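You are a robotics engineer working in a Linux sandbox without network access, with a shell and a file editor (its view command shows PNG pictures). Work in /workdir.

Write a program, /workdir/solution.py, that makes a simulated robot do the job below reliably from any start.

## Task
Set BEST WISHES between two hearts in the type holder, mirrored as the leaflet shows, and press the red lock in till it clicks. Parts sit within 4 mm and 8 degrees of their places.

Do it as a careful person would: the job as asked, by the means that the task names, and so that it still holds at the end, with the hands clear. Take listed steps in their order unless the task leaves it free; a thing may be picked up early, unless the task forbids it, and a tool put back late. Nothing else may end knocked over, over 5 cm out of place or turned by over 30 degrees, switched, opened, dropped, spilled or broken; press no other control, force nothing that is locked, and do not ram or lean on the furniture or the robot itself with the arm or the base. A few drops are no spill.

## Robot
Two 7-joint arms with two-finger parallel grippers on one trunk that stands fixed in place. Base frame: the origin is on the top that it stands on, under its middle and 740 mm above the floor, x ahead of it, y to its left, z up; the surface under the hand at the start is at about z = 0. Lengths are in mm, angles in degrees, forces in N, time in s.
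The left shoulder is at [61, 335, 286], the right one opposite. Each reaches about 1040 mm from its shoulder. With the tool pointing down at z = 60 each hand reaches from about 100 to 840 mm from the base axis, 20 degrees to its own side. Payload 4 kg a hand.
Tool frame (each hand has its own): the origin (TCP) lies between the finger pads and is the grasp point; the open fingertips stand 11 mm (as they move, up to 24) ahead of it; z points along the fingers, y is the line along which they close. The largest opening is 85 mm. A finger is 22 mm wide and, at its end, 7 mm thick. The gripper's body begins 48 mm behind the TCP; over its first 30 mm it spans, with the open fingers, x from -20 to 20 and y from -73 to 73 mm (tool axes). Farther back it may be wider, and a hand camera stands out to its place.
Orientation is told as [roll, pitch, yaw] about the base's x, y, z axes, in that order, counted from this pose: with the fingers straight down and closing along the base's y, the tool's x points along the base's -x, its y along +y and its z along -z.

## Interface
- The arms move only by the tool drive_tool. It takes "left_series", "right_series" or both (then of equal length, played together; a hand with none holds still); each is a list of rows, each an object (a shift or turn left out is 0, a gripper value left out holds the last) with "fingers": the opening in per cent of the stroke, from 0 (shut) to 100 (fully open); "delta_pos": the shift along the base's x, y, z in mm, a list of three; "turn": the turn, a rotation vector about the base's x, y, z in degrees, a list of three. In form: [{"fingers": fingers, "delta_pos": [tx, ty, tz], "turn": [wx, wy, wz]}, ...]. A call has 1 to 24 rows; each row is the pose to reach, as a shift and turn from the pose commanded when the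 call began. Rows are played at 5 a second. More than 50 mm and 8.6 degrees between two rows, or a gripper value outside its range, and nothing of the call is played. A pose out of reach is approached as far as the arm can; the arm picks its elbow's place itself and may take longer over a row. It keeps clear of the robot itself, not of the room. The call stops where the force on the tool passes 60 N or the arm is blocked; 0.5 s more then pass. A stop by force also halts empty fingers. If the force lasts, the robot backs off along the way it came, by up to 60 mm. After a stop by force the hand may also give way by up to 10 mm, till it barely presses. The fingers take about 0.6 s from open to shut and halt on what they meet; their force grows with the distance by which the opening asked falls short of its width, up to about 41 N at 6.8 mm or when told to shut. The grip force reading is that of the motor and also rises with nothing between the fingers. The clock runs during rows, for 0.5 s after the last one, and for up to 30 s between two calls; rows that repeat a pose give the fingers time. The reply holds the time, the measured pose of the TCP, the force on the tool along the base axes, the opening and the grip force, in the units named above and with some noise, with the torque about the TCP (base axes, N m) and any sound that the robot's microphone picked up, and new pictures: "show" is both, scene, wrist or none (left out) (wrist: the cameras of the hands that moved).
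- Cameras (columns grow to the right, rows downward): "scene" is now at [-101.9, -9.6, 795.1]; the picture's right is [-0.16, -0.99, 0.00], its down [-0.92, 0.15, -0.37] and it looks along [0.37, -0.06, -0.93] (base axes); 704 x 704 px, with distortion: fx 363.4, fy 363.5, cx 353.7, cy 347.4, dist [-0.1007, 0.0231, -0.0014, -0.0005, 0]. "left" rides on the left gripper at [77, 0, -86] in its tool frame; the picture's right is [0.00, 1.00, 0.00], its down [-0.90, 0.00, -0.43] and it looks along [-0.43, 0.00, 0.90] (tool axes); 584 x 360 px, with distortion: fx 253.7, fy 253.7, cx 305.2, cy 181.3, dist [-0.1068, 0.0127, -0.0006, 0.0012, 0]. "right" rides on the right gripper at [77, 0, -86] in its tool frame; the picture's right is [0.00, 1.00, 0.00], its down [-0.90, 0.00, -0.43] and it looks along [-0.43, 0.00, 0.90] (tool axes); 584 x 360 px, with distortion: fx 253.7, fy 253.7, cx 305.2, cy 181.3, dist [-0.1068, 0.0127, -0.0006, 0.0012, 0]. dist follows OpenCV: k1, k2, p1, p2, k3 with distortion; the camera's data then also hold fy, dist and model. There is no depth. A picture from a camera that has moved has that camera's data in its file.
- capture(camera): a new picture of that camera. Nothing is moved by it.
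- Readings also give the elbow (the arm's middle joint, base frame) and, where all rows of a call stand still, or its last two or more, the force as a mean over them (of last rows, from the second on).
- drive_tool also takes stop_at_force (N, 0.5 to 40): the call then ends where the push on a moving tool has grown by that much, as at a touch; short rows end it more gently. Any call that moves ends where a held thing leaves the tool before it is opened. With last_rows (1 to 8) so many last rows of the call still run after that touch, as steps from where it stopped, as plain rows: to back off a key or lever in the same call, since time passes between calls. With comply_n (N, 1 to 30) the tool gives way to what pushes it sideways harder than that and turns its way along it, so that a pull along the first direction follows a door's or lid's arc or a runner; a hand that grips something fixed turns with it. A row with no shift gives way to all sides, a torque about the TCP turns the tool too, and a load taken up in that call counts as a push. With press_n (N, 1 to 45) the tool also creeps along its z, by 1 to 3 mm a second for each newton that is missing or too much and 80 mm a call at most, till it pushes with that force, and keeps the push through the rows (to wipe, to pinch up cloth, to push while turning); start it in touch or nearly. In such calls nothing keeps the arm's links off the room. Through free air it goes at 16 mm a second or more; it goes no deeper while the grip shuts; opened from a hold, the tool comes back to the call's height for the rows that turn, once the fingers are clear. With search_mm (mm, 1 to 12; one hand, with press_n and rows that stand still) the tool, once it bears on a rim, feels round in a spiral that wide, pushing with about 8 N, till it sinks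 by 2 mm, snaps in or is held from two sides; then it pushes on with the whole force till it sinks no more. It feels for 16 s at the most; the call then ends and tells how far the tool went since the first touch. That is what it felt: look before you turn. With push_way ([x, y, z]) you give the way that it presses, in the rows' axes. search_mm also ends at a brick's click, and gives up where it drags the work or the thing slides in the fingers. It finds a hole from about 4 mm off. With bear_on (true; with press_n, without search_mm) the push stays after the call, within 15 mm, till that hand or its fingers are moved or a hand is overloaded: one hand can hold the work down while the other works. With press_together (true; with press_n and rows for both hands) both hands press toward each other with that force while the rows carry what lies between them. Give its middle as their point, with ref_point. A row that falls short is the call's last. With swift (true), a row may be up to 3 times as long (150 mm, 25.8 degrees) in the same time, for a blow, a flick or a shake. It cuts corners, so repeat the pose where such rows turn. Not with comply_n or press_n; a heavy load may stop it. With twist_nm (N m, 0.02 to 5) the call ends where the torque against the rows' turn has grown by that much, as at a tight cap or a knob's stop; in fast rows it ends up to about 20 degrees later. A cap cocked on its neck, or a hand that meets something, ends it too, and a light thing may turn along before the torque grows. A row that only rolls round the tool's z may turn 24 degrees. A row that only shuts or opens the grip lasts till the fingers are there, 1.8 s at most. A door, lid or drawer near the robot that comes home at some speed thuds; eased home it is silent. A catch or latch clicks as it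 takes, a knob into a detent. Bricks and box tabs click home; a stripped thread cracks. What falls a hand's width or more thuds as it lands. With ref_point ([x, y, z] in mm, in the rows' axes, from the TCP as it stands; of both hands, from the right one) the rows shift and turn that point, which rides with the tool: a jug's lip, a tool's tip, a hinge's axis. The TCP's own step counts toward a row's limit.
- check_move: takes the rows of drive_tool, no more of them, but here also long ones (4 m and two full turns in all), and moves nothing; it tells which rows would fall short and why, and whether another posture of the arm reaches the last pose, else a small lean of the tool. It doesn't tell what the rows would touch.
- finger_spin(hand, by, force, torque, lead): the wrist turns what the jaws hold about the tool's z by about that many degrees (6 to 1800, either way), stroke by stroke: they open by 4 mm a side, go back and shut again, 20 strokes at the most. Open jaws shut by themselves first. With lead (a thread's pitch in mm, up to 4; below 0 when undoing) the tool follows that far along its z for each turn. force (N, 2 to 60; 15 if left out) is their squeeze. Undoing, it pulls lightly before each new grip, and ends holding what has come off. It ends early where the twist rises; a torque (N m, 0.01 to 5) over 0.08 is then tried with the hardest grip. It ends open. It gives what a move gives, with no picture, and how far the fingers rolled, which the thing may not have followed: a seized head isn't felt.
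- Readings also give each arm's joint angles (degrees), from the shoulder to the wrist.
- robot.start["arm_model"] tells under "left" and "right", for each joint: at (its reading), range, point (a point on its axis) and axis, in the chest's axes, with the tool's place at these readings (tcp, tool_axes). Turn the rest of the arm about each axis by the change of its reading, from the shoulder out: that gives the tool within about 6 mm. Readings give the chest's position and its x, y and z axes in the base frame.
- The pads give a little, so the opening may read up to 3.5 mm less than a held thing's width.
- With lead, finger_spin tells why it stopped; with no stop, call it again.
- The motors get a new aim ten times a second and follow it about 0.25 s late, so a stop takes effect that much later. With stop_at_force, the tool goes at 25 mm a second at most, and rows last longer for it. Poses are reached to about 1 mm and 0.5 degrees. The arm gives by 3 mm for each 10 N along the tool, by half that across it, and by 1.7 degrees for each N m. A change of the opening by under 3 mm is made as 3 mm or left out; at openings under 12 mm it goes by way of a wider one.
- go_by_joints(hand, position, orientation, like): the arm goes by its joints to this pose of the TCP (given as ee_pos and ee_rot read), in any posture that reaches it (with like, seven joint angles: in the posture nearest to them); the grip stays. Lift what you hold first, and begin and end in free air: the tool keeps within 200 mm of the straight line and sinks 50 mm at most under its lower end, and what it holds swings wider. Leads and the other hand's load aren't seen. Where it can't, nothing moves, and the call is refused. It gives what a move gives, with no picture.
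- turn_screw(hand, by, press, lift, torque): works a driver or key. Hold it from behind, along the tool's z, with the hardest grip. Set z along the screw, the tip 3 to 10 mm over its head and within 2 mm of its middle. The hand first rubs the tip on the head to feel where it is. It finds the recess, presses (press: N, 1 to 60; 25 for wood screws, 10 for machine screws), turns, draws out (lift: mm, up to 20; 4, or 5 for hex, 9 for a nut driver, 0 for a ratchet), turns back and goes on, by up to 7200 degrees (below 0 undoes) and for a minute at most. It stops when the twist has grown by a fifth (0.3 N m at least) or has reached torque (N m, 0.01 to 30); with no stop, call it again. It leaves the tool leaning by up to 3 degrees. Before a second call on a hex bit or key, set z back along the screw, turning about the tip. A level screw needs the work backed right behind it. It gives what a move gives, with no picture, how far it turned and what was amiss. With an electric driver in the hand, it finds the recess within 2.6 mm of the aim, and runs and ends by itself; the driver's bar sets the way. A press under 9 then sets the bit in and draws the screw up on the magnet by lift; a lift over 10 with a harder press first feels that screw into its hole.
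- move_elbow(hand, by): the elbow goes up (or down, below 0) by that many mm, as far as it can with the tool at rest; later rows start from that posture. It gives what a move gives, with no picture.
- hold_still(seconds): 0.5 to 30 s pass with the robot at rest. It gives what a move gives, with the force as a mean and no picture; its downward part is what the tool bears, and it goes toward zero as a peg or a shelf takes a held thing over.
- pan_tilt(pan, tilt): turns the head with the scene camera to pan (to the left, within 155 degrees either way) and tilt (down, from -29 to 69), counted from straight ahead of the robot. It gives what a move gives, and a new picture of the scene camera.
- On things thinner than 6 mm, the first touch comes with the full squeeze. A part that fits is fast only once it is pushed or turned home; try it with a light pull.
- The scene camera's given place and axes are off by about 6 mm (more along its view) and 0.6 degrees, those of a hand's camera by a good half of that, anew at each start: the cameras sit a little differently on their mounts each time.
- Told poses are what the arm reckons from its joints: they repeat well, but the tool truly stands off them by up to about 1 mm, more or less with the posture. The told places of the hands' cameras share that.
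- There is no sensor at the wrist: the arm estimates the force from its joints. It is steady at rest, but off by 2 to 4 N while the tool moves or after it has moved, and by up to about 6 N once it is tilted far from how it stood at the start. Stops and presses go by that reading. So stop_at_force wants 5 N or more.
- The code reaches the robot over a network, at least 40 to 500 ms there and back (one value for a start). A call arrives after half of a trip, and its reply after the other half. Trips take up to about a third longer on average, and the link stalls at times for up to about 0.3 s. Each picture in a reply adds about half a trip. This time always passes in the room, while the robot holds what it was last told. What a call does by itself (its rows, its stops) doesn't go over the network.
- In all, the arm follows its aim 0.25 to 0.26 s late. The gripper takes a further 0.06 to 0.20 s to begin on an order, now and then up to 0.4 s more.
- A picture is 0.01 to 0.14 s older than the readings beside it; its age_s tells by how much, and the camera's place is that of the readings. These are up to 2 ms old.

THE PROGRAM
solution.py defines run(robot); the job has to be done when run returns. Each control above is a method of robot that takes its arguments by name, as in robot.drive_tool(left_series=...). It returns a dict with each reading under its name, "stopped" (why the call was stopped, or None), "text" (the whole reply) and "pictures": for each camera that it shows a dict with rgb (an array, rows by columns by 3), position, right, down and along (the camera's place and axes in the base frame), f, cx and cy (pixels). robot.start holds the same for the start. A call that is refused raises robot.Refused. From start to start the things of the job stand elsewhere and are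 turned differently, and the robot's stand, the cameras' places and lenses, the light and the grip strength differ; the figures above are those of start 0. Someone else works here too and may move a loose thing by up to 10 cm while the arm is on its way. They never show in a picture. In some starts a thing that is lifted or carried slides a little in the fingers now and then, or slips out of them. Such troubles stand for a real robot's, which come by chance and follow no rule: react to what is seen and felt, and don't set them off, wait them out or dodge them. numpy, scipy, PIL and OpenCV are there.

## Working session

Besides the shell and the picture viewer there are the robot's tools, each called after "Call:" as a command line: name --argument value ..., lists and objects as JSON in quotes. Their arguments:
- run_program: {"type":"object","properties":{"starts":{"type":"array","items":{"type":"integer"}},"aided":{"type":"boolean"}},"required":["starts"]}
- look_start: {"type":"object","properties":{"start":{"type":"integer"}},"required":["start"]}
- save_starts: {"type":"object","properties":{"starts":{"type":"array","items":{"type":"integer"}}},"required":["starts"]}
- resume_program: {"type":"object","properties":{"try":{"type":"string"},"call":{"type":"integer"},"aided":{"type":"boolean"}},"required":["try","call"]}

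Start 0 reads:
time: 0.0
left_ee_pos: [443.6, 119.6, 283.1]
left_ee_rot: [0.1, 0.0, -0.1]
left_contact_force: [0.0, 0.0, 0.0]
left_moment: [0.0, 0.0, 0.0]
left_width: 85.2
left_grasp_force: 0.0
left_joint angles: [7.2, 21.9, -30.9, 87.1, 11.5, 74.2, 140.6]
left_elbow: [213.9, 317.0, 676.8]
right_ee_pos: [469.7, -273.3, 340.1]
right_ee_rot: [0.0, 0.0, 0.0]
right_contact_force: [0.0, 0.0, 0.0]
right_moment: [0.0, 0.0, 0.0]
right_width: 85.2
right_grasp_force: 0.1
right_joint angles: [-37.5, 31.2, -76.5, 82.5, 30.2, 89.5, 142.9]
right_elbow: [222.2, -468.1, 649.1]
chest position: [-0.1, 0.0, 285.9]
chest axes: [[1.0, 0.0, 0.0], [0.0, 1.0, 0.0], [0.0, 0.0, 1.0]]
head pan, tilt: [-9.4, 68.2]
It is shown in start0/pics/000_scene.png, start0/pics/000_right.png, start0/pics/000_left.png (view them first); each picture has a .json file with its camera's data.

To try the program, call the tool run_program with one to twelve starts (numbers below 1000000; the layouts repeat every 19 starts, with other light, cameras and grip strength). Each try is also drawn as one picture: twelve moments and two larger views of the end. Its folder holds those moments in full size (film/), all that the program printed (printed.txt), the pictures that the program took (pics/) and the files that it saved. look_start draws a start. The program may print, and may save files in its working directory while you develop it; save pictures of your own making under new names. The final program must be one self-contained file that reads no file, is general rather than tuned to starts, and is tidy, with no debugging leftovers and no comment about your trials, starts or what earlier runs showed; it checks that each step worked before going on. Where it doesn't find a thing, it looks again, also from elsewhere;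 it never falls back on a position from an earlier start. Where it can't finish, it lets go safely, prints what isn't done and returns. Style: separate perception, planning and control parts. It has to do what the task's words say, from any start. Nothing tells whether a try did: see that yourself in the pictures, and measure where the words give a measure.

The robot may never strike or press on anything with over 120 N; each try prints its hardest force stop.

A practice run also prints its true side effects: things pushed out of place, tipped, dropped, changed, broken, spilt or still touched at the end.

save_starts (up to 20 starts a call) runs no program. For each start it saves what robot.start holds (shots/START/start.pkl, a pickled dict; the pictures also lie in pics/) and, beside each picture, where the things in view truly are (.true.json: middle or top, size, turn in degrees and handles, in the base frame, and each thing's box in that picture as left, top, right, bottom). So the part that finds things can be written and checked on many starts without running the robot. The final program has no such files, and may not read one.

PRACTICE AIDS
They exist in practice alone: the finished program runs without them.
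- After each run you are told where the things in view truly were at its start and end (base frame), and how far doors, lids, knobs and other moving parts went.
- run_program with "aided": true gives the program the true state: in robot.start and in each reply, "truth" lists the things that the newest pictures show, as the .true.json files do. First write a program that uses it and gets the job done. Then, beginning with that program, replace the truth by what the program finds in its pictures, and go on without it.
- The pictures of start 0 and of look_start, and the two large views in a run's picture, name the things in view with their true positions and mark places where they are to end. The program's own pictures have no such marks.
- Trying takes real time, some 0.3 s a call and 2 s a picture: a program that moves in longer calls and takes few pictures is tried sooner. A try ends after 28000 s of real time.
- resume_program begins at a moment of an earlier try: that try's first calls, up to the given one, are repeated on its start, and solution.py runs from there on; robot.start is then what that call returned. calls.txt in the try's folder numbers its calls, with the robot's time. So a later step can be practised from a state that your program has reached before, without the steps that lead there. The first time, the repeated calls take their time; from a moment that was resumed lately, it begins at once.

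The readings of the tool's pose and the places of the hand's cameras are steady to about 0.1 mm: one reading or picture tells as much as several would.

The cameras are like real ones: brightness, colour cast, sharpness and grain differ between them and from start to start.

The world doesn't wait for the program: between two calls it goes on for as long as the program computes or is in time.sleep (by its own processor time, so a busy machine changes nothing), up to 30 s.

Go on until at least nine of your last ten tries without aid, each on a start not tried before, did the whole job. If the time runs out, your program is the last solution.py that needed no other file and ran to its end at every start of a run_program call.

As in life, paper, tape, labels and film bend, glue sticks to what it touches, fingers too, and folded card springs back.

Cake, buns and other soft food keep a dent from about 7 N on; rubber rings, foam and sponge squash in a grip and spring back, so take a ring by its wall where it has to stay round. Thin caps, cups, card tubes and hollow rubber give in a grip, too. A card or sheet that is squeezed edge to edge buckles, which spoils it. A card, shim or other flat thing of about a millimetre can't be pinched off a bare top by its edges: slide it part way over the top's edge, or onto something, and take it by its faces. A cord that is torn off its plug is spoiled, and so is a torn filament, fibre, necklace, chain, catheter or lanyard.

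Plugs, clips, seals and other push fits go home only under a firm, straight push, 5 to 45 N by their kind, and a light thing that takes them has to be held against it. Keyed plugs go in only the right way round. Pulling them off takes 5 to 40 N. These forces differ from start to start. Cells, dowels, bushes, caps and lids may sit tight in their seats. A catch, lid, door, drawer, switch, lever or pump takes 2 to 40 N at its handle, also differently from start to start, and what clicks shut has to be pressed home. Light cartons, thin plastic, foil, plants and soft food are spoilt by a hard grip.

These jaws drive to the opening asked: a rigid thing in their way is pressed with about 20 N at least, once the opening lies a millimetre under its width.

```bash
cd /workdir; ls -laR . | head -50; cat start0/pics/*.json; nproc; free -g; python3 -c "import cv2, scipy, numpy; print(cv2.__version__, scipy.__version__, numpy.__version__)"
```

```text
.:
total 16
drwxr-xr-x  4 agent agent 4096 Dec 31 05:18 .
drwxr-xr-x 22 root  root  4096 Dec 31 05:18 ..
drwxr-xr-x  2 agent agent 4096 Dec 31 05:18 pics
drwxr-xr-x  3 agent agent 4096 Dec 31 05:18 start0

./pics:
total 8
drwxr-xr-x 2 agent agent 4096 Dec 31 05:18 .
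drwxr-xr-x 4 agent agent 4096 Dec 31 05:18 ..

./start0:
total 12
drwxr-xr-x 3 agent agent 4096 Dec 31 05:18 .
drwxr-xr-x 4 agent agent 4096 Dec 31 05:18 ..
drwxr-xr-x 2 agent agent 4096 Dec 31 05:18 pics

./start0/pics:
total 1264
drwxr-xr-x 2 agent agent   4096 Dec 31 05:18 .
drwxr-xr-x 3 agent agent   4096 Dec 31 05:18 ..
-rw-r--r-- 1 agent agent    266 Jan  1  1970 000_left.json
-rw-r--r-- 1 agent agent 288502 Jan  1  1970 000_left.png
-rw-r--r-- 1 agent agent    274 Jan  1  1970 000_right.json
-rw-r--r-- 1 agent agent 329172 Jan  1  1970 000_right.png
-rw-r--r-- 1 agent agent    272 Jan  1  1970 000_scene.json
-rw-r--r-- 1 agent agent 649039 Jan  1  1970 000_scene.png
{"position": [366.6, 119.4, 368.5], "right": [0.0027, 1.0, -0.0], "down": [0.9029, -0.0024, 0.43], "along": [0.43, -0.0012, -0.9029], "f": 253.7, "cx": 305.2, "cy": 181.3, "fy": 253.7, "dist": [-0.1068, 0.0127, -0.0006, 0.0012, 0], "model": "radial", "age_s": 0.026}{"position": [393.1, -273.7, 425.7], "right": [0.0022, 1.0, -0.0011], "down": [0.9027, -0.0016, 0.4302], "along": [0.4302, -0.0019, -0.9027], "f": 253.7, "cx": 305.2, "cy": 181.3, "fy": 253.7, "dist": [-0.1068, 0.0127, -0.0006, 0.0012, 0], "model": "radial", "age_s": 0.041}{"position": [-101.9, -9.6, 795.1], "right": [-0.164, -0.9865, 0.0], "down": [-0.9157, 0.1522, -0.372], "along": [0.367, -0.061, -0.9282], "f": 363.4, "cx": 353.7, "cy": 347.4, "fy": 363.5, "dist": [-0.1007, 0.0231, -0.0014, -0.0005, 0], "model": "radial", "age_s": 0.022}2
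               total        used        free      shared  buff/cache   available
Mem:               3           0           3           0           0           3
Swap:              0           0           0
4.12.0 1.16.1 2.3.5
```

View /workdir/start0/pics/000_scene.png

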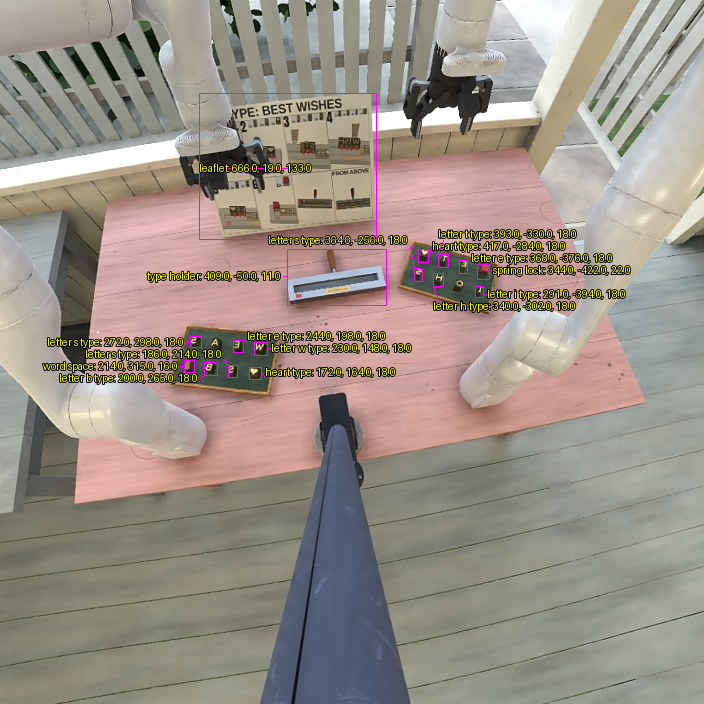

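View /workdir/start0/pics/000_right.png

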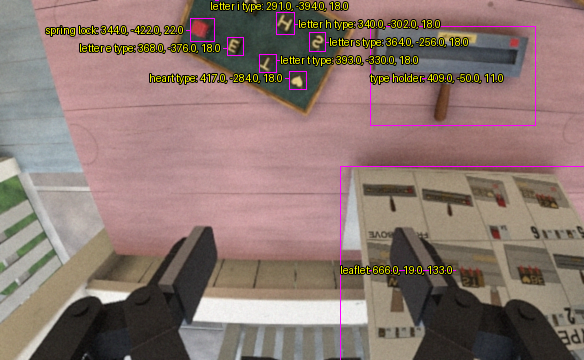

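View /workdir/start0/pics/000_left.png

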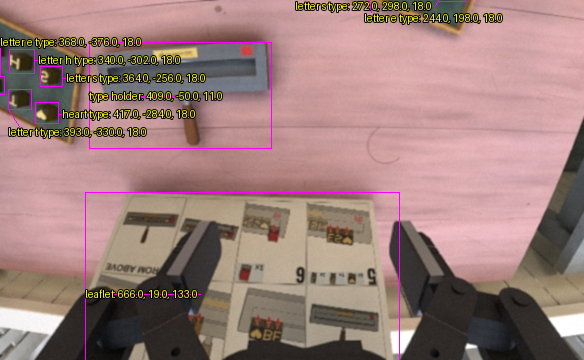

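Call:
save_starts --starts '[0,1,2,3,4,5,6,7,8,9,10,11,12,13,14,15,16,17,18]'

```text
shots/0: start.pkl, pics/000_scene.true.json, pics/000_right.true.json, pics/000_left.true.json
shots/1: start.pkl, pics/000_scene.true.json, pics/000_right.true.json, pics/000_left.true.json
shots/2: start.pkl, pics/000_scene.true.json, pics/000_right.true.json, pics/000_left.true.json
shots/3: start.pkl, pics/000_scene.true.json, pics/000_right.true.json, pics/000_left.true.json
shots/4: start.pkl, pics/000_scene.true.json, pics/000_right.true.json, pics/000_left.true.json
shots/5: start.pkl, pics/000_scene.true.json, pics/000_right.true.json, pics/000_left.true.json
shots/6: start.pkl, pics/000_scene.true.json, pics/000_right.true.json, pics/000_left.true.json
shots/7: start.pkl, pics/000_scene.true.json, pics/000_right.true.json, pics/000_left.true.json
shots/8: start.pkl, pics/000_scene.true.json, pics/000_right.true.json, pics/000_left.true.json
shots/9: start.pkl, pics/000_scene.true.json, pics/000_right.true.json, pics/000_left.true.json
shots/10: start.pkl, pics/000_scene.true.json, pics/000_right.true.json, pics/000_left.true.json
shots/11: start.pkl, pics/000_scene.true.json, pics/000_right.true.json, pics/000_left.true.json
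shots/12: start.pkl, pics/000_scene.true.json, pics/000_right.true.json, pics/000_left.true.json
shots/13: start.pkl, pics/000_scene.true.json, pics/000_right.true.json, pics/000_left.true.json
shots/14: start.pkl, pics/000_scene.true.json, pics/000_right.true.json, pics/000_left.true.json
shots/15: start.pkl, pics/000_scene.true.json, pics/000_right.true.json, pics/000_left.true.json
shots/16: start.pkl, pics/000_scene.true.json, pics/000_right.true.json, pics/000_left.true.json
shots/17: start.pkl, pics/000_scene.true.json, pics/000_right.true.json, pics/000_left.true.json
shots/18: start.pkl, pics/000_scene.true.json, pics/000_right.true.json, pics/000_left.true.json
```

Call:
look_start --start 1

```text
time: 0.0
left_ee_pos: [440.2, 132.8, 244.2]
left_ee_rot: [0.0, 0.0, 0.0]
left_contact_force: [0.0, 0.0, 0.0]
left_moment: [0.0, 0.0, 0.0]
left_width: 85.2
left_grasp_force: 0.0
left_joint angles: [3.6, 23.3, -33.7, 93.5, 13.8, 67.3, 139.5]
left_elbow: [223.9, 326.0, 673.8]
right_ee_pos: [433.4, -327.7, 285.7]
right_ee_rot: [0.1, 0.2, -0.1]
right_contact_force: [0.0, 0.0, 0.0]
right_moment: [0.0, 0.0, 0.0]
right_width: 85.2
right_grasp_force: 0.1
right_joint angles: [-52.6, 41.1, -93.8, 97.1, 40.9, 87.2, 134.9]
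right_elbow: [216.0, -553.0, 606.8]
chest position: [-0.0, 0.0, 285.9]
chest axes: [[1.0, 0.0, 0.0], [0.0, 1.0, 0.0], [0.0, 0.0, 1.0]]
head pan, tilt: [-6.7, 68.8]
pictures: runs/002_start1/pics/000_scene.png, runs/002_start1/pics/000_right.png, runs/002_start1/pics/000_left.png
```

```bash
cd /workdir; cat shots/0/pics/000_scene.true.json; echo; python3 -c "
import pickle
d=pickle.load(open('shots/0/start.pkl','rb'))
for k,v in d.items():
    if k=='pictures':
        for c,p in v.items(): print(c,{a:(b if a!='rgb' else b.shape) for a,b in p.items()})
    else: print(k,repr(v))
"; ls shots/0/pics
```

```text
{"time_s": 0.0, "things": [{"name": "type holder", "centre": [409.0, -50.0, 11.0], "size": [239.0, 136.0, 21.0], "yaw": -90.0, "tilt": 0, "foot_top_z": [0.0, 21.0], "box": [287, 249, 386, 305]}, {"name": "heart type", "centre": [417.0, -284.0, 18.0], "size": [19.0, 21.0, 23.0], "yaw": -115.0, "tilt": 0, "foot_top_z": [6.0, 29.0], "box": [418, 249, 428, 262]}, {"name": "letter b type", "centre": [200.0, 265.0, 18.0], "size": [14.0, 21.0, 23.0], "yaw": -110.0, "tilt": 0, "foot_top_z": [6.0, 29.0], "box": [204, 362, 217, 375]}, {"name": "letter e type", "centre": [368.0, -376.0, 18.0], "size": [12.0, 21.0, 23.0], "yaw": -118.0, "tilt": 0, "foot_top_z": [6.0, 29.0], "box": [459, 260, 467, 273]}, {"name": "letter s type", "centre": [186.0, 214.0, 18.0], "size": [13.0, 21.0, 23.0], "yaw": -101.0, "tilt": 0, "foot_top_z": [6.0, 29.0], "box": [228, 365, 237, 377]}, {"name": "letter t type", "centre": [393.0, -330.0, 18.0], "size": [15.0, 21.0, 23.0], "yaw": -120.0, "tilt": 0, "foot_top_z": [6.0, 29.0], "box": [438, 254, 448, 267]}, {"name": "word space", "centre": [214.0, 315.0, 16.0], "size": [11.0, 21.0, 20.0], "yaw": -103.0, "tilt": 0, "foot_top_z": [6.0, 26.0], "box":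 [184, 360, 194, 372]}, {"name": "letter w type", "centre": [230.0, 148.0, 18.0], "size": [21.0, 21.0, 23.0], "yaw": -110.0, "tilt": 0, "foot_top_z": [6.0, 29.0], "box": [254, 342, 267, 355]}, {"name": "letter i type", "centre": [291.0, -394.0, 18.0], "size": [9.0, 21.0, 23.0], "yaw": -118.0, "tilt": 0, "foot_top_z": [6.0, 29.0], "box": [475, 286, 483, 297]}, {"name": "letter s type", "centre": [272.0, 298.0, 18.0], "size": [13.0, 21.0, 23.0], "yaw": -101.0, "tilt": 0, "foot_top_z": [6.0, 29.0], "box": [190, 336, 201, 347]}, {"name": "letter h type", "centre": [340.0, -302.0, 18.0], "size": [16.0, 21.0, 23.0], "yaw": -120.0, "tilt": 0, "foot_top_z": [6.0, 29.0], "box": [433, 273, 443, 286]}, {"name": "letter e type", "centre": [244.0, 198.0, 18.0], "size": [12.0, 21.0, 23.0], "yaw": -103.0, "tilt": 0, "foot_top_z": [6.0, 29.0], "box": [233, 340, 243, 352]}, {"name": "letter s type", "centre": [364.0, -256.0, 18.0], "size": [13.0, 21.0, 23.0], "yaw": -122.0, "tilt": 0, "foot_top_z": [6.0, 29.0], "box": [414, 268, 422, 281]}, {"name": "heart type", "centre": [172.0, 164.0, 18.0], "size": [19.0, 21.0, 23.0], "yaw": -106.0, "tilt": 0, "foot_top_z": [6.0, 29.0], "box": [249, 367, 261, 379]}, {"name": "spring lock", "centre": [344.0, -422.0, 22.0], "size": [20.0, 21.0, 32.0], "yaw": -118.0, "tilt": 0, "foot_top_z": [6.0, 38.0], "box": [477, 264, 489, 279]}, {"name": "leaflet", "centre": [666.0, 19.0, 133.0], "size": [420.0, 193.0, 265.0], "yaw": -92.0, "tilt": 0, "foot_top_z": [0.0, 265.0], "box": [199, 93, 376, 239]}]}
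stopped None
text 'time: 0.0\nleft_ee_pos: [443.6, 119.6, 283.1]\nleft_ee_rot: [0.1, 0.0, -0.1]\nleft_contact_force: [0.0, 0.0, 0.0]\nleft_moment: [0.0, 0.0, 0.0]\nleft_width: 85.2\nleft_grasp_force: 0.0\nleft_joint angles: [7.2, 21.9, -30.9, 87.1, 11.5, 74.2, 140.6]\nleft_elbow: [213.9, 317.0, 676.8]\nright_ee_pos: [469.7, -273.3, 340.1]\nright_ee_rot: [0.0, 0.0, 0.0]\nright_contact_force: [0.0, 0.0, 0.0]\nright_moment: [0.0, 0.0, 0.0]\nright_width: 85.2\nright_grasp_force: 0.1\nright_joint angles: [-37.5, 31.2, -76.5, 82.5, 30.2, 89.5, 142.9]\nright_elbow: [222.2, -468.1, 649.1]\nchest position: [-0.1, 0.0, 285.9]\nchest axes: [[1.0, 0.0, 0.0], [0.0, 1.0, 0.0], [0.0, 0.0, 1.0]]\nhead pan, tilt: [-9.4, 68.2]'
time 0.0
left_ee_pos [443.6, 119.6, 283.1]
left_ee_rot [0.1, 0.0, -0.1]
left_contact_force [0.0, 0.0, 0.0]
left_moment [0.0, 0.0, 0.0]
left_width 85.2
left_grasp_force 0.0
left_joint angles [7.2, 21.9, -30.9, 87.1, 11.5, 74.2, 140.6]
left_elbow [213.9, 317.0, 676.8]
right_ee_pos [469.7, -273.3, 340.1]
right_ee_rot [0.0, 0.0, 0.0]
right_contact_force [0.0, 0.0, 0.0]
right_moment [0.0, 0.0, 0.0]
right_width 85.2
right_grasp_force 0.1
right_joint angles [-37.5, 31.2, -76.5, 82.5, 30.2, 89.5, 142.9]
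right_elbow [222.2, -468.1, 649.1]
chest position [-0.1, 0.0, 285.9]
chest axes [[1.0, 0.0, 0.0], [0.0, 1.0, 0.0], [0.0, 0.0, 1.0]]
head pan, tilt [-9.4, 68.2]
scene {'position': array([-101.9,   -9.6,  795.1]), 'right': array([-0.164 , -0.9865,  0.    ]), 'down': array([-0.9157,  0.1522, -0.372 ]), 'along': array([ 0.367 , -0.061 , -0.9282]), 'f': 363.4, 'cx': 353.7, 'cy': 347.4, 'fy': 363.5, 'dist': array([-0.1007,  0.0231, -0.0014, -0.0005,  0.    ]), 'model': 'radial', 'age_s': 0.022, 'rgb': (704, 704, 3)}
right {'position': array([ 393.1, -273.7,  425.7]), 'right': array([ 0.0022,  1.    , -0.0011]), 'down': array([ 0.9027, -0.0016,  0.4302]), 'along': array([ 0.4302, -0.0019, -0.9027]), 'f': 253.7, 'cx': 305.2, 'cy': 181.3, 'fy': 253.7, 'dist': array([-0.1068,  0.0127, -0.0006,  0.0012,  0.    ]), 'model': 'radial', 'age_s': 0.041, 'rgb': (360, 584, 3)}
left {'position': array([366.6, 119.4, 368.5]), 'right': array([ 0.0027,  1.    , -0.    ]), 'down': array([ 0.9029, -0.0024,  0.43  ]), 'along': array([ 0.43  , -0.0012, -0.9029]), 'f': 253.7, 'cx': 305.2, 'cy': 181.3, 'fy': 253.7, 'dist': array([-0.1068,  0.0127, -0.0006,  0.0012,  0.    ]), 'model': 'radial', 'age_s': 0.026, 'rgb': (360, 584, 3)}
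arm_model {'left': {'at': [7.24, 21.94, -30.86, 87.09, 11.54, 74.17, 140.62], 'range': [[-175.0, 175.0], [-126.0, 126.0], [-175.0, 175.0], [2.0, 145.0], [-175.0, 175.0], [-117.0, 117.0], [-175.0, 175.0]], 'point': [[60.0, 330.0, -128.3], [60.7, 335.3, 0.0], [139.5, 331.7, 195.2], [213.8, 316.8, 391.5], [365.0, 184.4, 335.8], [443.6, 119.6, 306.9], [443.5, 119.6, 139.4]], 'axis': [[0.0, 0.0, -1.0], [0.1261, 0.992, 0.0], [0.3707, -0.0471, 0.9276], [0.5802, 0.7916, -0.1917], [0.7431, -0.6108, -0.2732], [0.6352, 0.7724, 0.0008], [0.0002, 0.0009, -1.0]], 'slides': [False, False, False, False, False, False, False], 'tcp': [443.5, 119.7, -2.6], 'tool_axes': [[-1.0, 0.0009, -0.0002], [0.0009, 1.0, 0.0009], [0.0002, 0.0009, -1.0]]}, 'right': {'at': [-37.52, 31.16, -76.5, 82.51, 30.24, 89.51, 142.89], 'range': [[-175.0, 175.0], [-126.0, 126.0], [-175.0, 175.0], [2.0, 145.0], [-175.0, 175.0], [-117.0, 117.0], [-175.0, 175.0]], 'point': [[60.0, -330.0, -128.3], [56.7, -334.3, 0.0], [139.2, -405.6, 180.1], [222.2, -467.5, 363.3], [385.2, -337.4, 364.8], [469.6, -273.4, 363.9], [469.6, -273.3, 196.5]], 'axis': [[0.0, 0.0, 1.0], [0.609, 0.7931, 0.0], [-0.4104, 0.3152, -0.8557], [-0.5178, 0.6919, 0.5032], [-0.7978, -0.6029, 0.0082], [-0.6029, 0.7978, -0.0006], [-0.0007, 0.0002, 1.0]], 'slides': [False, False, False, False, False, False, False], 'tcp': [469.7, -273.3, 54.4], 'tool_axes': [[-1.0, 0.0004, -0.0007], [0.0004, 1.0, -0.0002], [0.0007, -0.0002, -1.0]]}}
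000_left.json
000_left.png
000_left.true.json
000_right.json
000_right.png
000_right.true.json
000_scene.json
000_scene.png
000_scene.true.json
```

View /workdir/runs/002_start1/pics/000_scene.png

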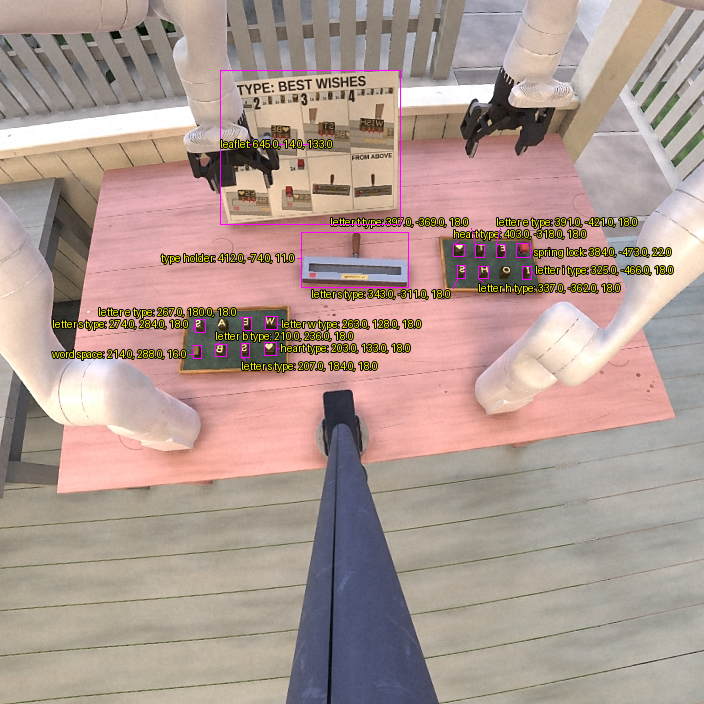

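```bash
cd /workdir; mkdir -p tmp; cat > tmp/mont.py <<'E'
import pickle, json, numpy as np, cv2
ims=[]
for s in range(19):
    d=pickle.load(open(f'shots/{s}/start.pkl','rb'))
    im=d['pictures']['scene']['rgb'][40:460,100:600]
    ims.append(im)
    t=json.load(open(f'shots/{s}/pics/000_scene.true.json'))['things']
    print(s,d['left_ee_pos'],d['right_ee_pos'],d['head pan, tilt'],d['pictures']['scene']['position'],d['pictures']['scene']['f'],d['pictures']['left']['f'],d['pictures']['right']['f'],d['pictures']['left']['rgb'].shape)
    print('   ',' | '.join(f"{x['name'].replace('letter ','').replace(' type','')[:6]} {x['centre'][0]:.0f},{x['centre'][1]:.0f},{x['yaw']:.0f}" for x in t))
ims.append(ims[0]*0)
for k in range(2):
    sub=ims[k*10:k*10+10]+[ims[0]*0]*2
    m=np.vstack([np.hstack(sub[i*4:i*4+4]) for i in range(3)])
    cv2.imwrite(f'tmp/m{k}.png',m[...,::-1])
E
python3 tmp/mont.py
```

```text
0 [443.6, 119.6, 283.1] [469.7, -273.3, 340.1] [-9.4, 68.2] [-101.9   -9.6  795.1] 363.4 253.7 253.7 (360, 584, 3)
    type h 409,-50,-90 | heart 417,-284,-115 | b 200,265,-110 | e 368,-376,-118 | s 186,214,-101 | t 393,-330,-120 | word s 214,315,-103 | w 230,148,-110 | i 291,-394,-118 | s 272,298,-101 | h 340,-302,-120 | e 244,198,-103 | s 364,-256,-122 | heart 172,164,-106 | spring 344,-422,-118 | leafle 666,19,-92
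1 [440.2, 132.8, 244.2] [433.4, -327.7, 285.7] [-6.7, 68.8] [-102.4   -6.7  794.5] 395.0 253.7 253.7 (360, 584, 3)
    type h 412,-74,-99 | heart 403,-318,-94 | b 210,236,-98 | e 391,-421,-97 | s 207,184,-89 | t 397,-369,-99 | word s 214,288,-91 | w 263,128,-98 | i 325,-466,-97 | s 274,284,-89 | h 337,-362,-99 | e 267,180,-91 | s 343,-311,-101 | heart 203,133,-94 | spring 384,-473,-97 | leafle 645,14,-91
2 [526.2, 357.8, 240.0] [442.8, -123.4, 243.5] [1.4, 60.3] [-90.9   1.7 803.9] 321.2 253.7 253.7 (360, 584, 3)
    type h 277,31,-123 | heart 319,-199,-87 | b 368,354,-87 | e 320,-303,-90 | s 374,302,-78 | t 320,-251,-92 | word s 361,406,-80 | w 439,258,-87 | i 260,-356,-90 | s 421,413,-78 | h 260,-252,-92 | e 433,309,-80 | s 259,-200,-94 | heart 380,251,-83 | spring 320,-355,-90 | leafle 591,-53,-96
3 [486.1, 242.8, 240.6] [490.6, -233.4, 315.2] [-0.9, 68.0] [-100.9   -1.   795.3] 312.3 253.7 253.7 (360, 584, 3)
    type h 324,-29,-41 | heart 367,-230,-82 | b 277,301,-93 | e 376,-334,-85 | s 278,249,-84 | t 372,-282,-87 | word s 276,353,-86 | w 338,198,-93 | i 321,-391,-85 | s 336,354,-84 | h 312,-287,-87 | e 338,250,-86 | s 307,-235,-89 | heart 278,197,-89 | spring 381,-385,-85 | a 337,302,-84
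4 [452.2, 79.5, 304.0] [459.1, -290.1, 257.4] [-15.1, 59.2] [-91.8 -18.4 805.3] 395.8 253.7 253.7 (360, 584, 3)
    type h 349,-98,-178 | heart 263,-320,-50 | b 381,197,-73 | e 325,-404,-53 | s 400,148,-64 | t 294,-362,-55 | word s 362,245,-66 | w 474,121,-73 | i 308,-481,-53 | s 418,267,-64 | h 246,-398,-55 | e 456,170,-66 | s 214,-356,-57 | heart 418,100,-69 | spring 356,-445,-53 | leafle 667,-192,-90
5 [434.1, 152.5, 256.0] [510.0, -341.4, 250.3] [-7.0, 60.6] [-91.6  -8.4 803.6] 321.0 253.7 253.7 (360, 584, 3)
    type h 363,-79,178 | heart 295,-244,-58 | b 331,189,-110 | e 345,-335,-61 | s 317,139,-101 | t 320,-290,-63 | word s 345,239,-103 | w 360,72,-110 | i 318,-410,-61 | s 402,222,-101 | h 267,-319,-63 | e 374,122,-103 | s 242,-273,-65 | heart 302,88,-106 | spring 370,-381,-61 | a 388,172,-101
6 [445.4, 113.5, 269.1] [487.7, -240.3, 287.6] [-3.1, 68.8] [-102.    -3.1  794.5] 301.9 253.7 253.7 (360, 584, 3)
    type h 213,-66,12 | heart 308,-251,-89 | b 325,279,-110 | e 304,-355,-92 | s 311,229,-101 | t 306,-303,-94 | word s 339,329,-103 | w 355,163,-110 | i 242,-405,-92 | s 397,313,-101 | h 246,-301,-94 | e 369,213,-103 | s 248,-249,-96 | heart 297,179,-106 | spring 302,-407,-92 | leafle 574,-20,-90
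7 [403.8, 220.0, 344.2] [433.1, -154.5, 255.0] [-3.2, 62.6] [-93.9  -3.7 801.2] 385.4 253.7 253.7 (360, 584, 3)
    type h 291,-35,-146 | heart 374,-227,-69 | b 185,282,-89 | e 406,-326,-72 | s 189,230,-80 | t 390,-277,-74 | word s 181,334,-82 | w 253,183,-89 | i 365,-394,-72 | s 240,339,-80 | h 333,-295,-74 | e 249,235,-82 | s 317,-246,-76 | heart 193,178,-85 | spring 422,-375,-72 | leafle 546,53,-89
8 [399.7, 368.8, 336.8] [365.6, -85.9, 334.9] [0.9, 59.8] [-90.2   1.1 804.5] 410.8 253.7 253.7 (360, 584, 3)
    type h 272,73,-25 | heart 342,-155,-86 | b 441,379,-95 | e 343,-259,-89 | s 440,327,-86 | t 342,-207,-91 | word s 442,431,-88 | w 499,274,-95 | i 283,-312,-89 | s 502,430,-86 | h 282,-208,-91 | e 500,326,-88 | s 282,-156,-93 | heart 439,275,-91 | spring 343,-311,-89 | a 501,378,-86
9 [444.8, 313.7, 310.7] [440.8, -129.8, 325.2] [12.0, 62.6] [-95.2  13.8 801.2] 318.8 253.7 253.7 (360, 584, 3)
    type h 332,31,1 | heart 350,-162,-68 | b 210,293,-68 | e 384,-261,-71 | s 233,246,-59 | t 367,-211,-73 | word s 187,340,-61 | w 310,227,-68 | i 344,-329,-71 | s 240,366,-59 | h 310,-231,-73 | e 287,273,-61 | s 294,-182,-75 | heart 256,200,-64 | spring 401,-310,-71 | leafle 609,-41,-93
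10 [494.3, 226.5, 290.4] [501.2, -208.7, 289.4] [-5.8, 67.2] [-100.1   -6.1  796.1] 372.2 253.7 253.7 (360, 584, 3)
    type h 376,-19,146 | heart 395,-253,-57 | b 358,286,-77 | e 448,-343,-60 | s 373,236,-68 | t 422,-298,-62 | word s 343,335,-70 | w 445,203,-77 | i 422,-418,-60 | s 400,353,-68 | h 370,-328,-62 | e 430,253,-70 | s 344,-283,-64 | heart 387,186,-73 | spring 474,-387,-60 | a 415,303,-68
11 [434.9, 149.8, 291.3] [481.2, -254.2, 324.0] [-8.8, 60.9] [-92.3 -10.5 803.3] 348.4 253.7 253.7 (360, 584, 3)
    type h 335,-62,22 | heart 363,-256,-69 | b 190,217,-99 | e 395,-355,-72 | s 186,166,-90 | t 379,-306,-74 | word s 195,269,-92 | w 240,108,-99 | i 353,-423,-72 | s 255,263,-90 | h 322,-324,-74 | e 245,160,-92 | s 306,-274,-76 | heart 181,114,-95 | spring 411,-405,-72 | leafle 605,-133,-95
12 [445.2, 113.5, 296.9] [406.0, -215.9, 282.0] [-4.0, 59.1] [-89.5  -4.9 805.4] 400.4 253.7 253.7 (360, 584, 3)
    type h 348,-63,178 | heart 334,-259,-73 | b 277,229,-60 | e 360,-360,-76 | s 306,186,-51 | t 347,-310,-78 | word s 249,272,-53 | w 385,176,-60 | i 315,-425,-76 | s 298,306,-51 | h 289,-325,-78 | e 356,219,-53 | s 276,-274,-80 | heart 335,143,-56 | spring 373,-410,-76 | type c 325,-342,-76
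13 [427.8, 169.1, 332.1] [514.6, -348.0, 288.2] [-6.3, 60.2] [-91.   -7.6 804.1] 364.8 253.7 253.7 (360, 584, 3)
    type h 300,-52,-94 | heart 398,-282,-66 | b 243,247,-97 | e 436,-379,-69 | s 240,195,-88 | t 417,-331,-71 | word s 246,298,-90 | w 298,140,-97 | i 399,-449,-69 | s 306,295,-88 | h 361,-352,-71 | e 300,192,-90 | s 342,-304,-73 | heart 238,143,-93 | spring 455,-427,-69 | o 380,-401,-71
14 [447.7, 106.7, 282.3] [461.2, -287.6, 320.0] [-7.3, 62.0] [-93.5  -8.6 802. ] 406.3 253.7 253.7 (360, 584, 3)
    type h 336,-85,154 | heart 243,-293,-50 | b 299,261,-100 | e 305,-376,-53 | s 293,209,-91 | t 274,-335,-55 | word s 305,312,-93 | w 348,151,-100 | i 288,-454,-53 | s 364,306,-91 | h 226,-370,-55 | e 353,203,-93 | s 195,-329,-57 | heart 288,157,-96 | spring 336,-418,-53 | a 359,254,-91
15 [506.5, 418.2, 317.3] [372.0, -54.8, 319.1] [6.8, 59.8] [-90.6   8.3 804.6] 340.7 253.7 253.7 (360, 584, 3)
    type h 368,30,-106 | heart 385,-168,-82 | b 286,358,-90 | e 395,-272,-85 | s 290,306,-81 | t 390,-220,-87 | word s 283,410,-83 | w 353,258,-90 | i 339,-329,-85 | s 343,414,-81 | h 330,-225,-87 | e 350,310,-83 | s 326,-173,-89 | heart 294,254,-86 | spring 399,-323,-85 | a 346,362,-81
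16 [459.2, 290.8, 241.5] [447.7, -104.7, 249.0] [4.6, 58.4] [-88.7   5.7 806.2] 346.9 253.7 253.7 (360, 584, 3)
    type h 275,43,-88 | heart 404,-200,-88 | b 325,352,-65 | e 402,-304,-91 | s 351,306,-56 | t 403,-252,-93 | word s 300,397,-58 | w 428,290,-65 | i 341,-355,-91 | s 353,426,-56 | h 343,-251,-93 | e 403,335,-58 | s 344,-199,-95 | heart 376,261,-61 | spring 401,-356,-91 | leafle 606,-90,-84
17 [478.6, 429.5, 273.8] [376.2, 12.9, 259.0] [8.5, 57.4] [-88.1  10.8 807.6] 302.3 253.7 253.7 (360, 584, 3)
    type h 279,83,9 | heart 326,-83,-58 | b 251,362,-97 | e 376,-174,-61 | s 248,310,-88 | t 351,-129,-63 | word s 254,413,-90 | w 305,254,-97 | i 348,-249,-61 | s 313,410,-88 | h 298,-157,-63 | e 308,306,-90 | s 273,-112,-65 | heart 245,258,-93 | spring 401,-220,-61 | leafle 586,0,-88
18 [429.6, 164.0, 294.5] [424.7, -177.0, 312.9] [-8.5, 64.9] [-97.4  -9.3 798.6] 398.5 253.7 253.7 (360, 584, 3)
    type h 279,-26,-82 | heart 255,-250,-59 | b 391,296,-104 | e 304,-342,-62 | s 382,244,-95 | t 279,-296,-64 | word s 400,347,-97 | w 432,183,-104 | i 275,-416,-62 | s 459,337,-95 | h 226,-324,-64 | e 441,234,-97 | s 202,-279,-66 | heart 373,193,-100 | spring 328,-388,-62 | leafle 548,-110,-94
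```

View /workdir/tmp/m0.png

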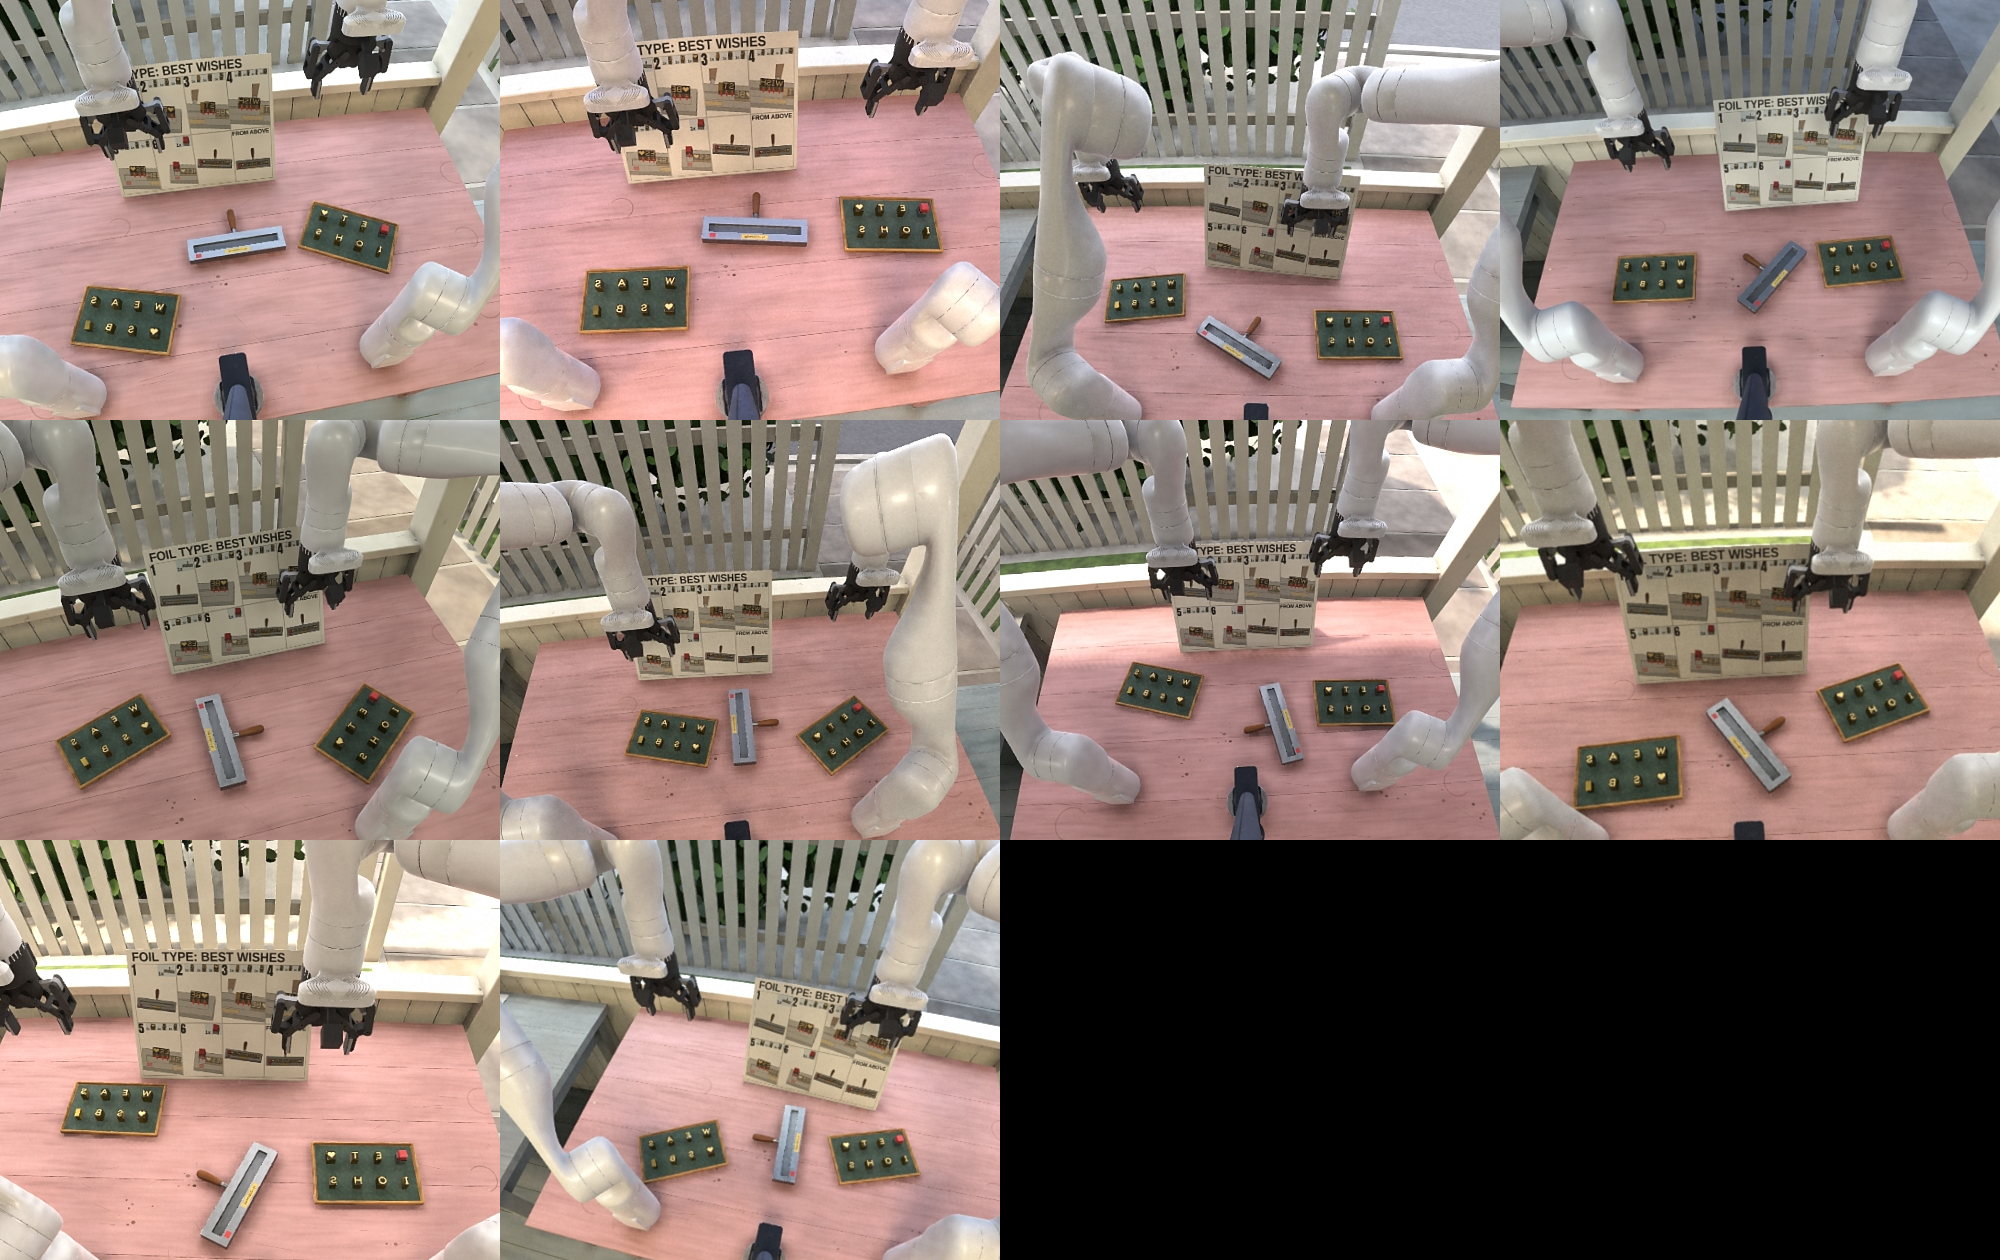

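View /workdir/tmp/m1.png

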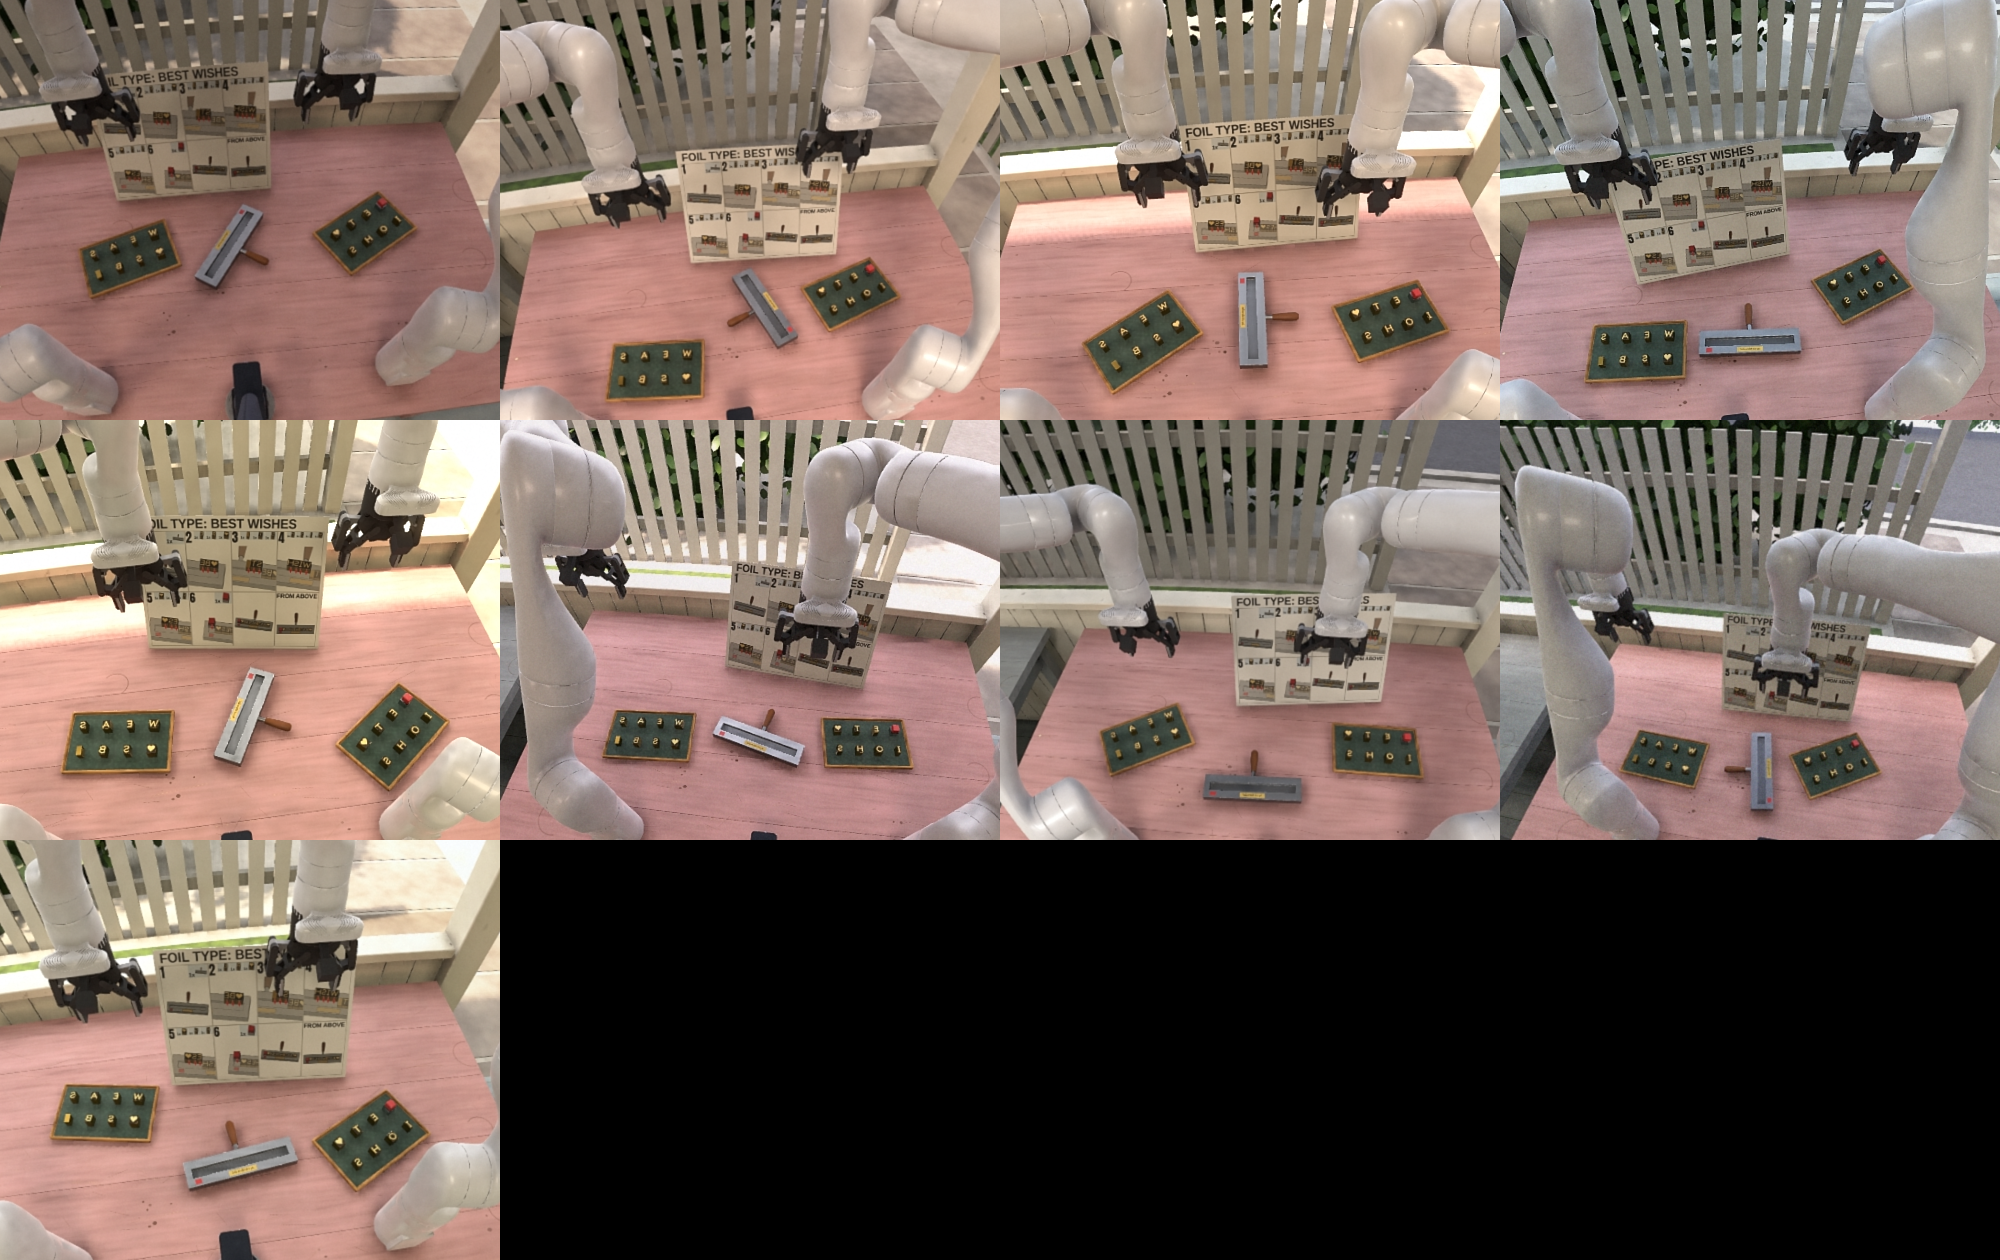

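```bash
cd /workdir; cat > lib0.py <<'E'
import numpy as np, pickle, math
from scipy.spatial.transform import Rotation as Rot
R0=np.diag([-1.,1.,-1.])
def rpy(r,p,y): return Rot.from_euler('xyz',[r,p,y],degrees=True)
class Bot:
    def __init__(s,robot):
        s.r=robot; s.last=robot.start; s.n=0
        s.cmd={h:(np.array(s.last[h+'_ee_pos']),rpy(*s.last[h+'_ee_rot'])) for h in('left','right')}
    def meas(s,h): return np.array(s.last[h+'_ee_pos']),rpy(*s.last[h+'_ee_rot'])
    def move(s,h,p,R=None,f=None,step=40,astep=8,hold=0,**kw):
        p=np.array(p,float)
        while True:
            p0,Ra=s.cmd[h]
            if R is None: R=Ra
            d=p-p0; w=(R*Ra.inv()).as_rotvec(degrees=True)
            n=max(1,math.ceil(np.linalg.norm(d)/step),math.ceil(np.linalg.norm(w)/astep))
            m=min(n+hold,24)
            rows=[dict(delta_pos=list(d*min(1,(i+1)/n)),turn=list(w*min(1,(i+1)/n))) for i in range(m)]
            if f is not None:
                for r in rows: r['fingers']=f/85*100
            s.last=s.r.drive_tool(**{h+'_series':rows},**kw)
            if s.last['stopped']:
                print('STOP',s.last['stopped']); s.cmd[h]=s.meas(h); return s.last
            t=min(1,m/n)
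            s.cmd[h]=(p0+d*t,Rot.from_rotvec(w*t,degrees=True)*Ra)
            if m>=n: return s.last
    def cam_to(s,h,c,R,**kw):
        return s.move(h,np.array(c)-R.apply(R0@np.array([77,0,-86.])),R,**kw)
    def snap(s,c,name):
        r=s.r.capture(camera=c)
        pickle.dump(dict(r,last={k:v for k,v in s.last.items() if k!='pictures'}),open(f'{name}.pkl','wb'))
        return r
E
cat lib0.py > solution.py; cat >> solution.py <<'E'
def run(robot):
    b=Bot(robot)
    T=robot.start['truth']; print(T)
    if isinstance(T,dict): T=T.get('things',T)
    def th(n): return [t for t in T if t['name']==n][0]
    L=np.array(th('leaflet')['centre']); H=np.array(th('type holder')['centre'])
    b.move('right',[400,-400,300])
    R=rpy(0,-36,0); n=np.array([0.88,0,-0.47]); up=np.array([0.47,0,0.88])
    c0=L+[-25,0,0]
    r=b.cam_to('left',c0-n*260-up*30,R); print(r['text']); r=b.snap('left','l0'); print(r['text'],r.keys())
    k=1
    for v in(45,-60):
        for y in (130,0,-130):
            b.cam_to('left',c0-n*165+up*v+[0,y,0],R,hold=1); b.snap('left',f'l{k}');k+=1
    b.move('left',[380,0,200],rpy(0,0,0))
    R=rpy(0,25.5,0)
    b.cam_to('left',H+[-25,0,190],R,hold=1); b.snap('left','h0')
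    b.move('left',[H[0]-35,H[1],70],rpy(0,0,0),hold=1); b.snap('left','h1')
    b.move('left',[H[0]+20,H[1]+60,50],rpy(0,0,0),hold=1); b.snap('left','h2')
    b.move('left',[H[0]+20,H[1]-60,50],rpy(0,0,0),hold=1); b.snap('left','h3')
    b.move('left',[H[0]-35,H[1]-20,70],rpy(0,0,-90),hold=1); b.snap('left','h4');print(b.last['text'])
    b.move('left',[H[0]-35,H[1]-100,70],rpy(0,0,-90),hold=1); b.snap('left','h5')
    b.move('left',[300,200,200],rpy(0,0,0))
    b.cam_to('left',[222,231,200],rpy(0,25.5,-15),hold=1); b.snap('left','t0')
    b.move('left',[250,225,90],rpy(0,0,-15),hold=1); b.snap('left','t1')
    b.cam_to('right',[354,-339,200],rpy(0,25.5,-28),hold=1); b.snap('right','t2')
    b.move('right',[380,-352,90],rpy(0,0,-28),hold=1); b.snap('right','t3')
    b.snap('scene','s0')
E
```

```text
(no output)
```

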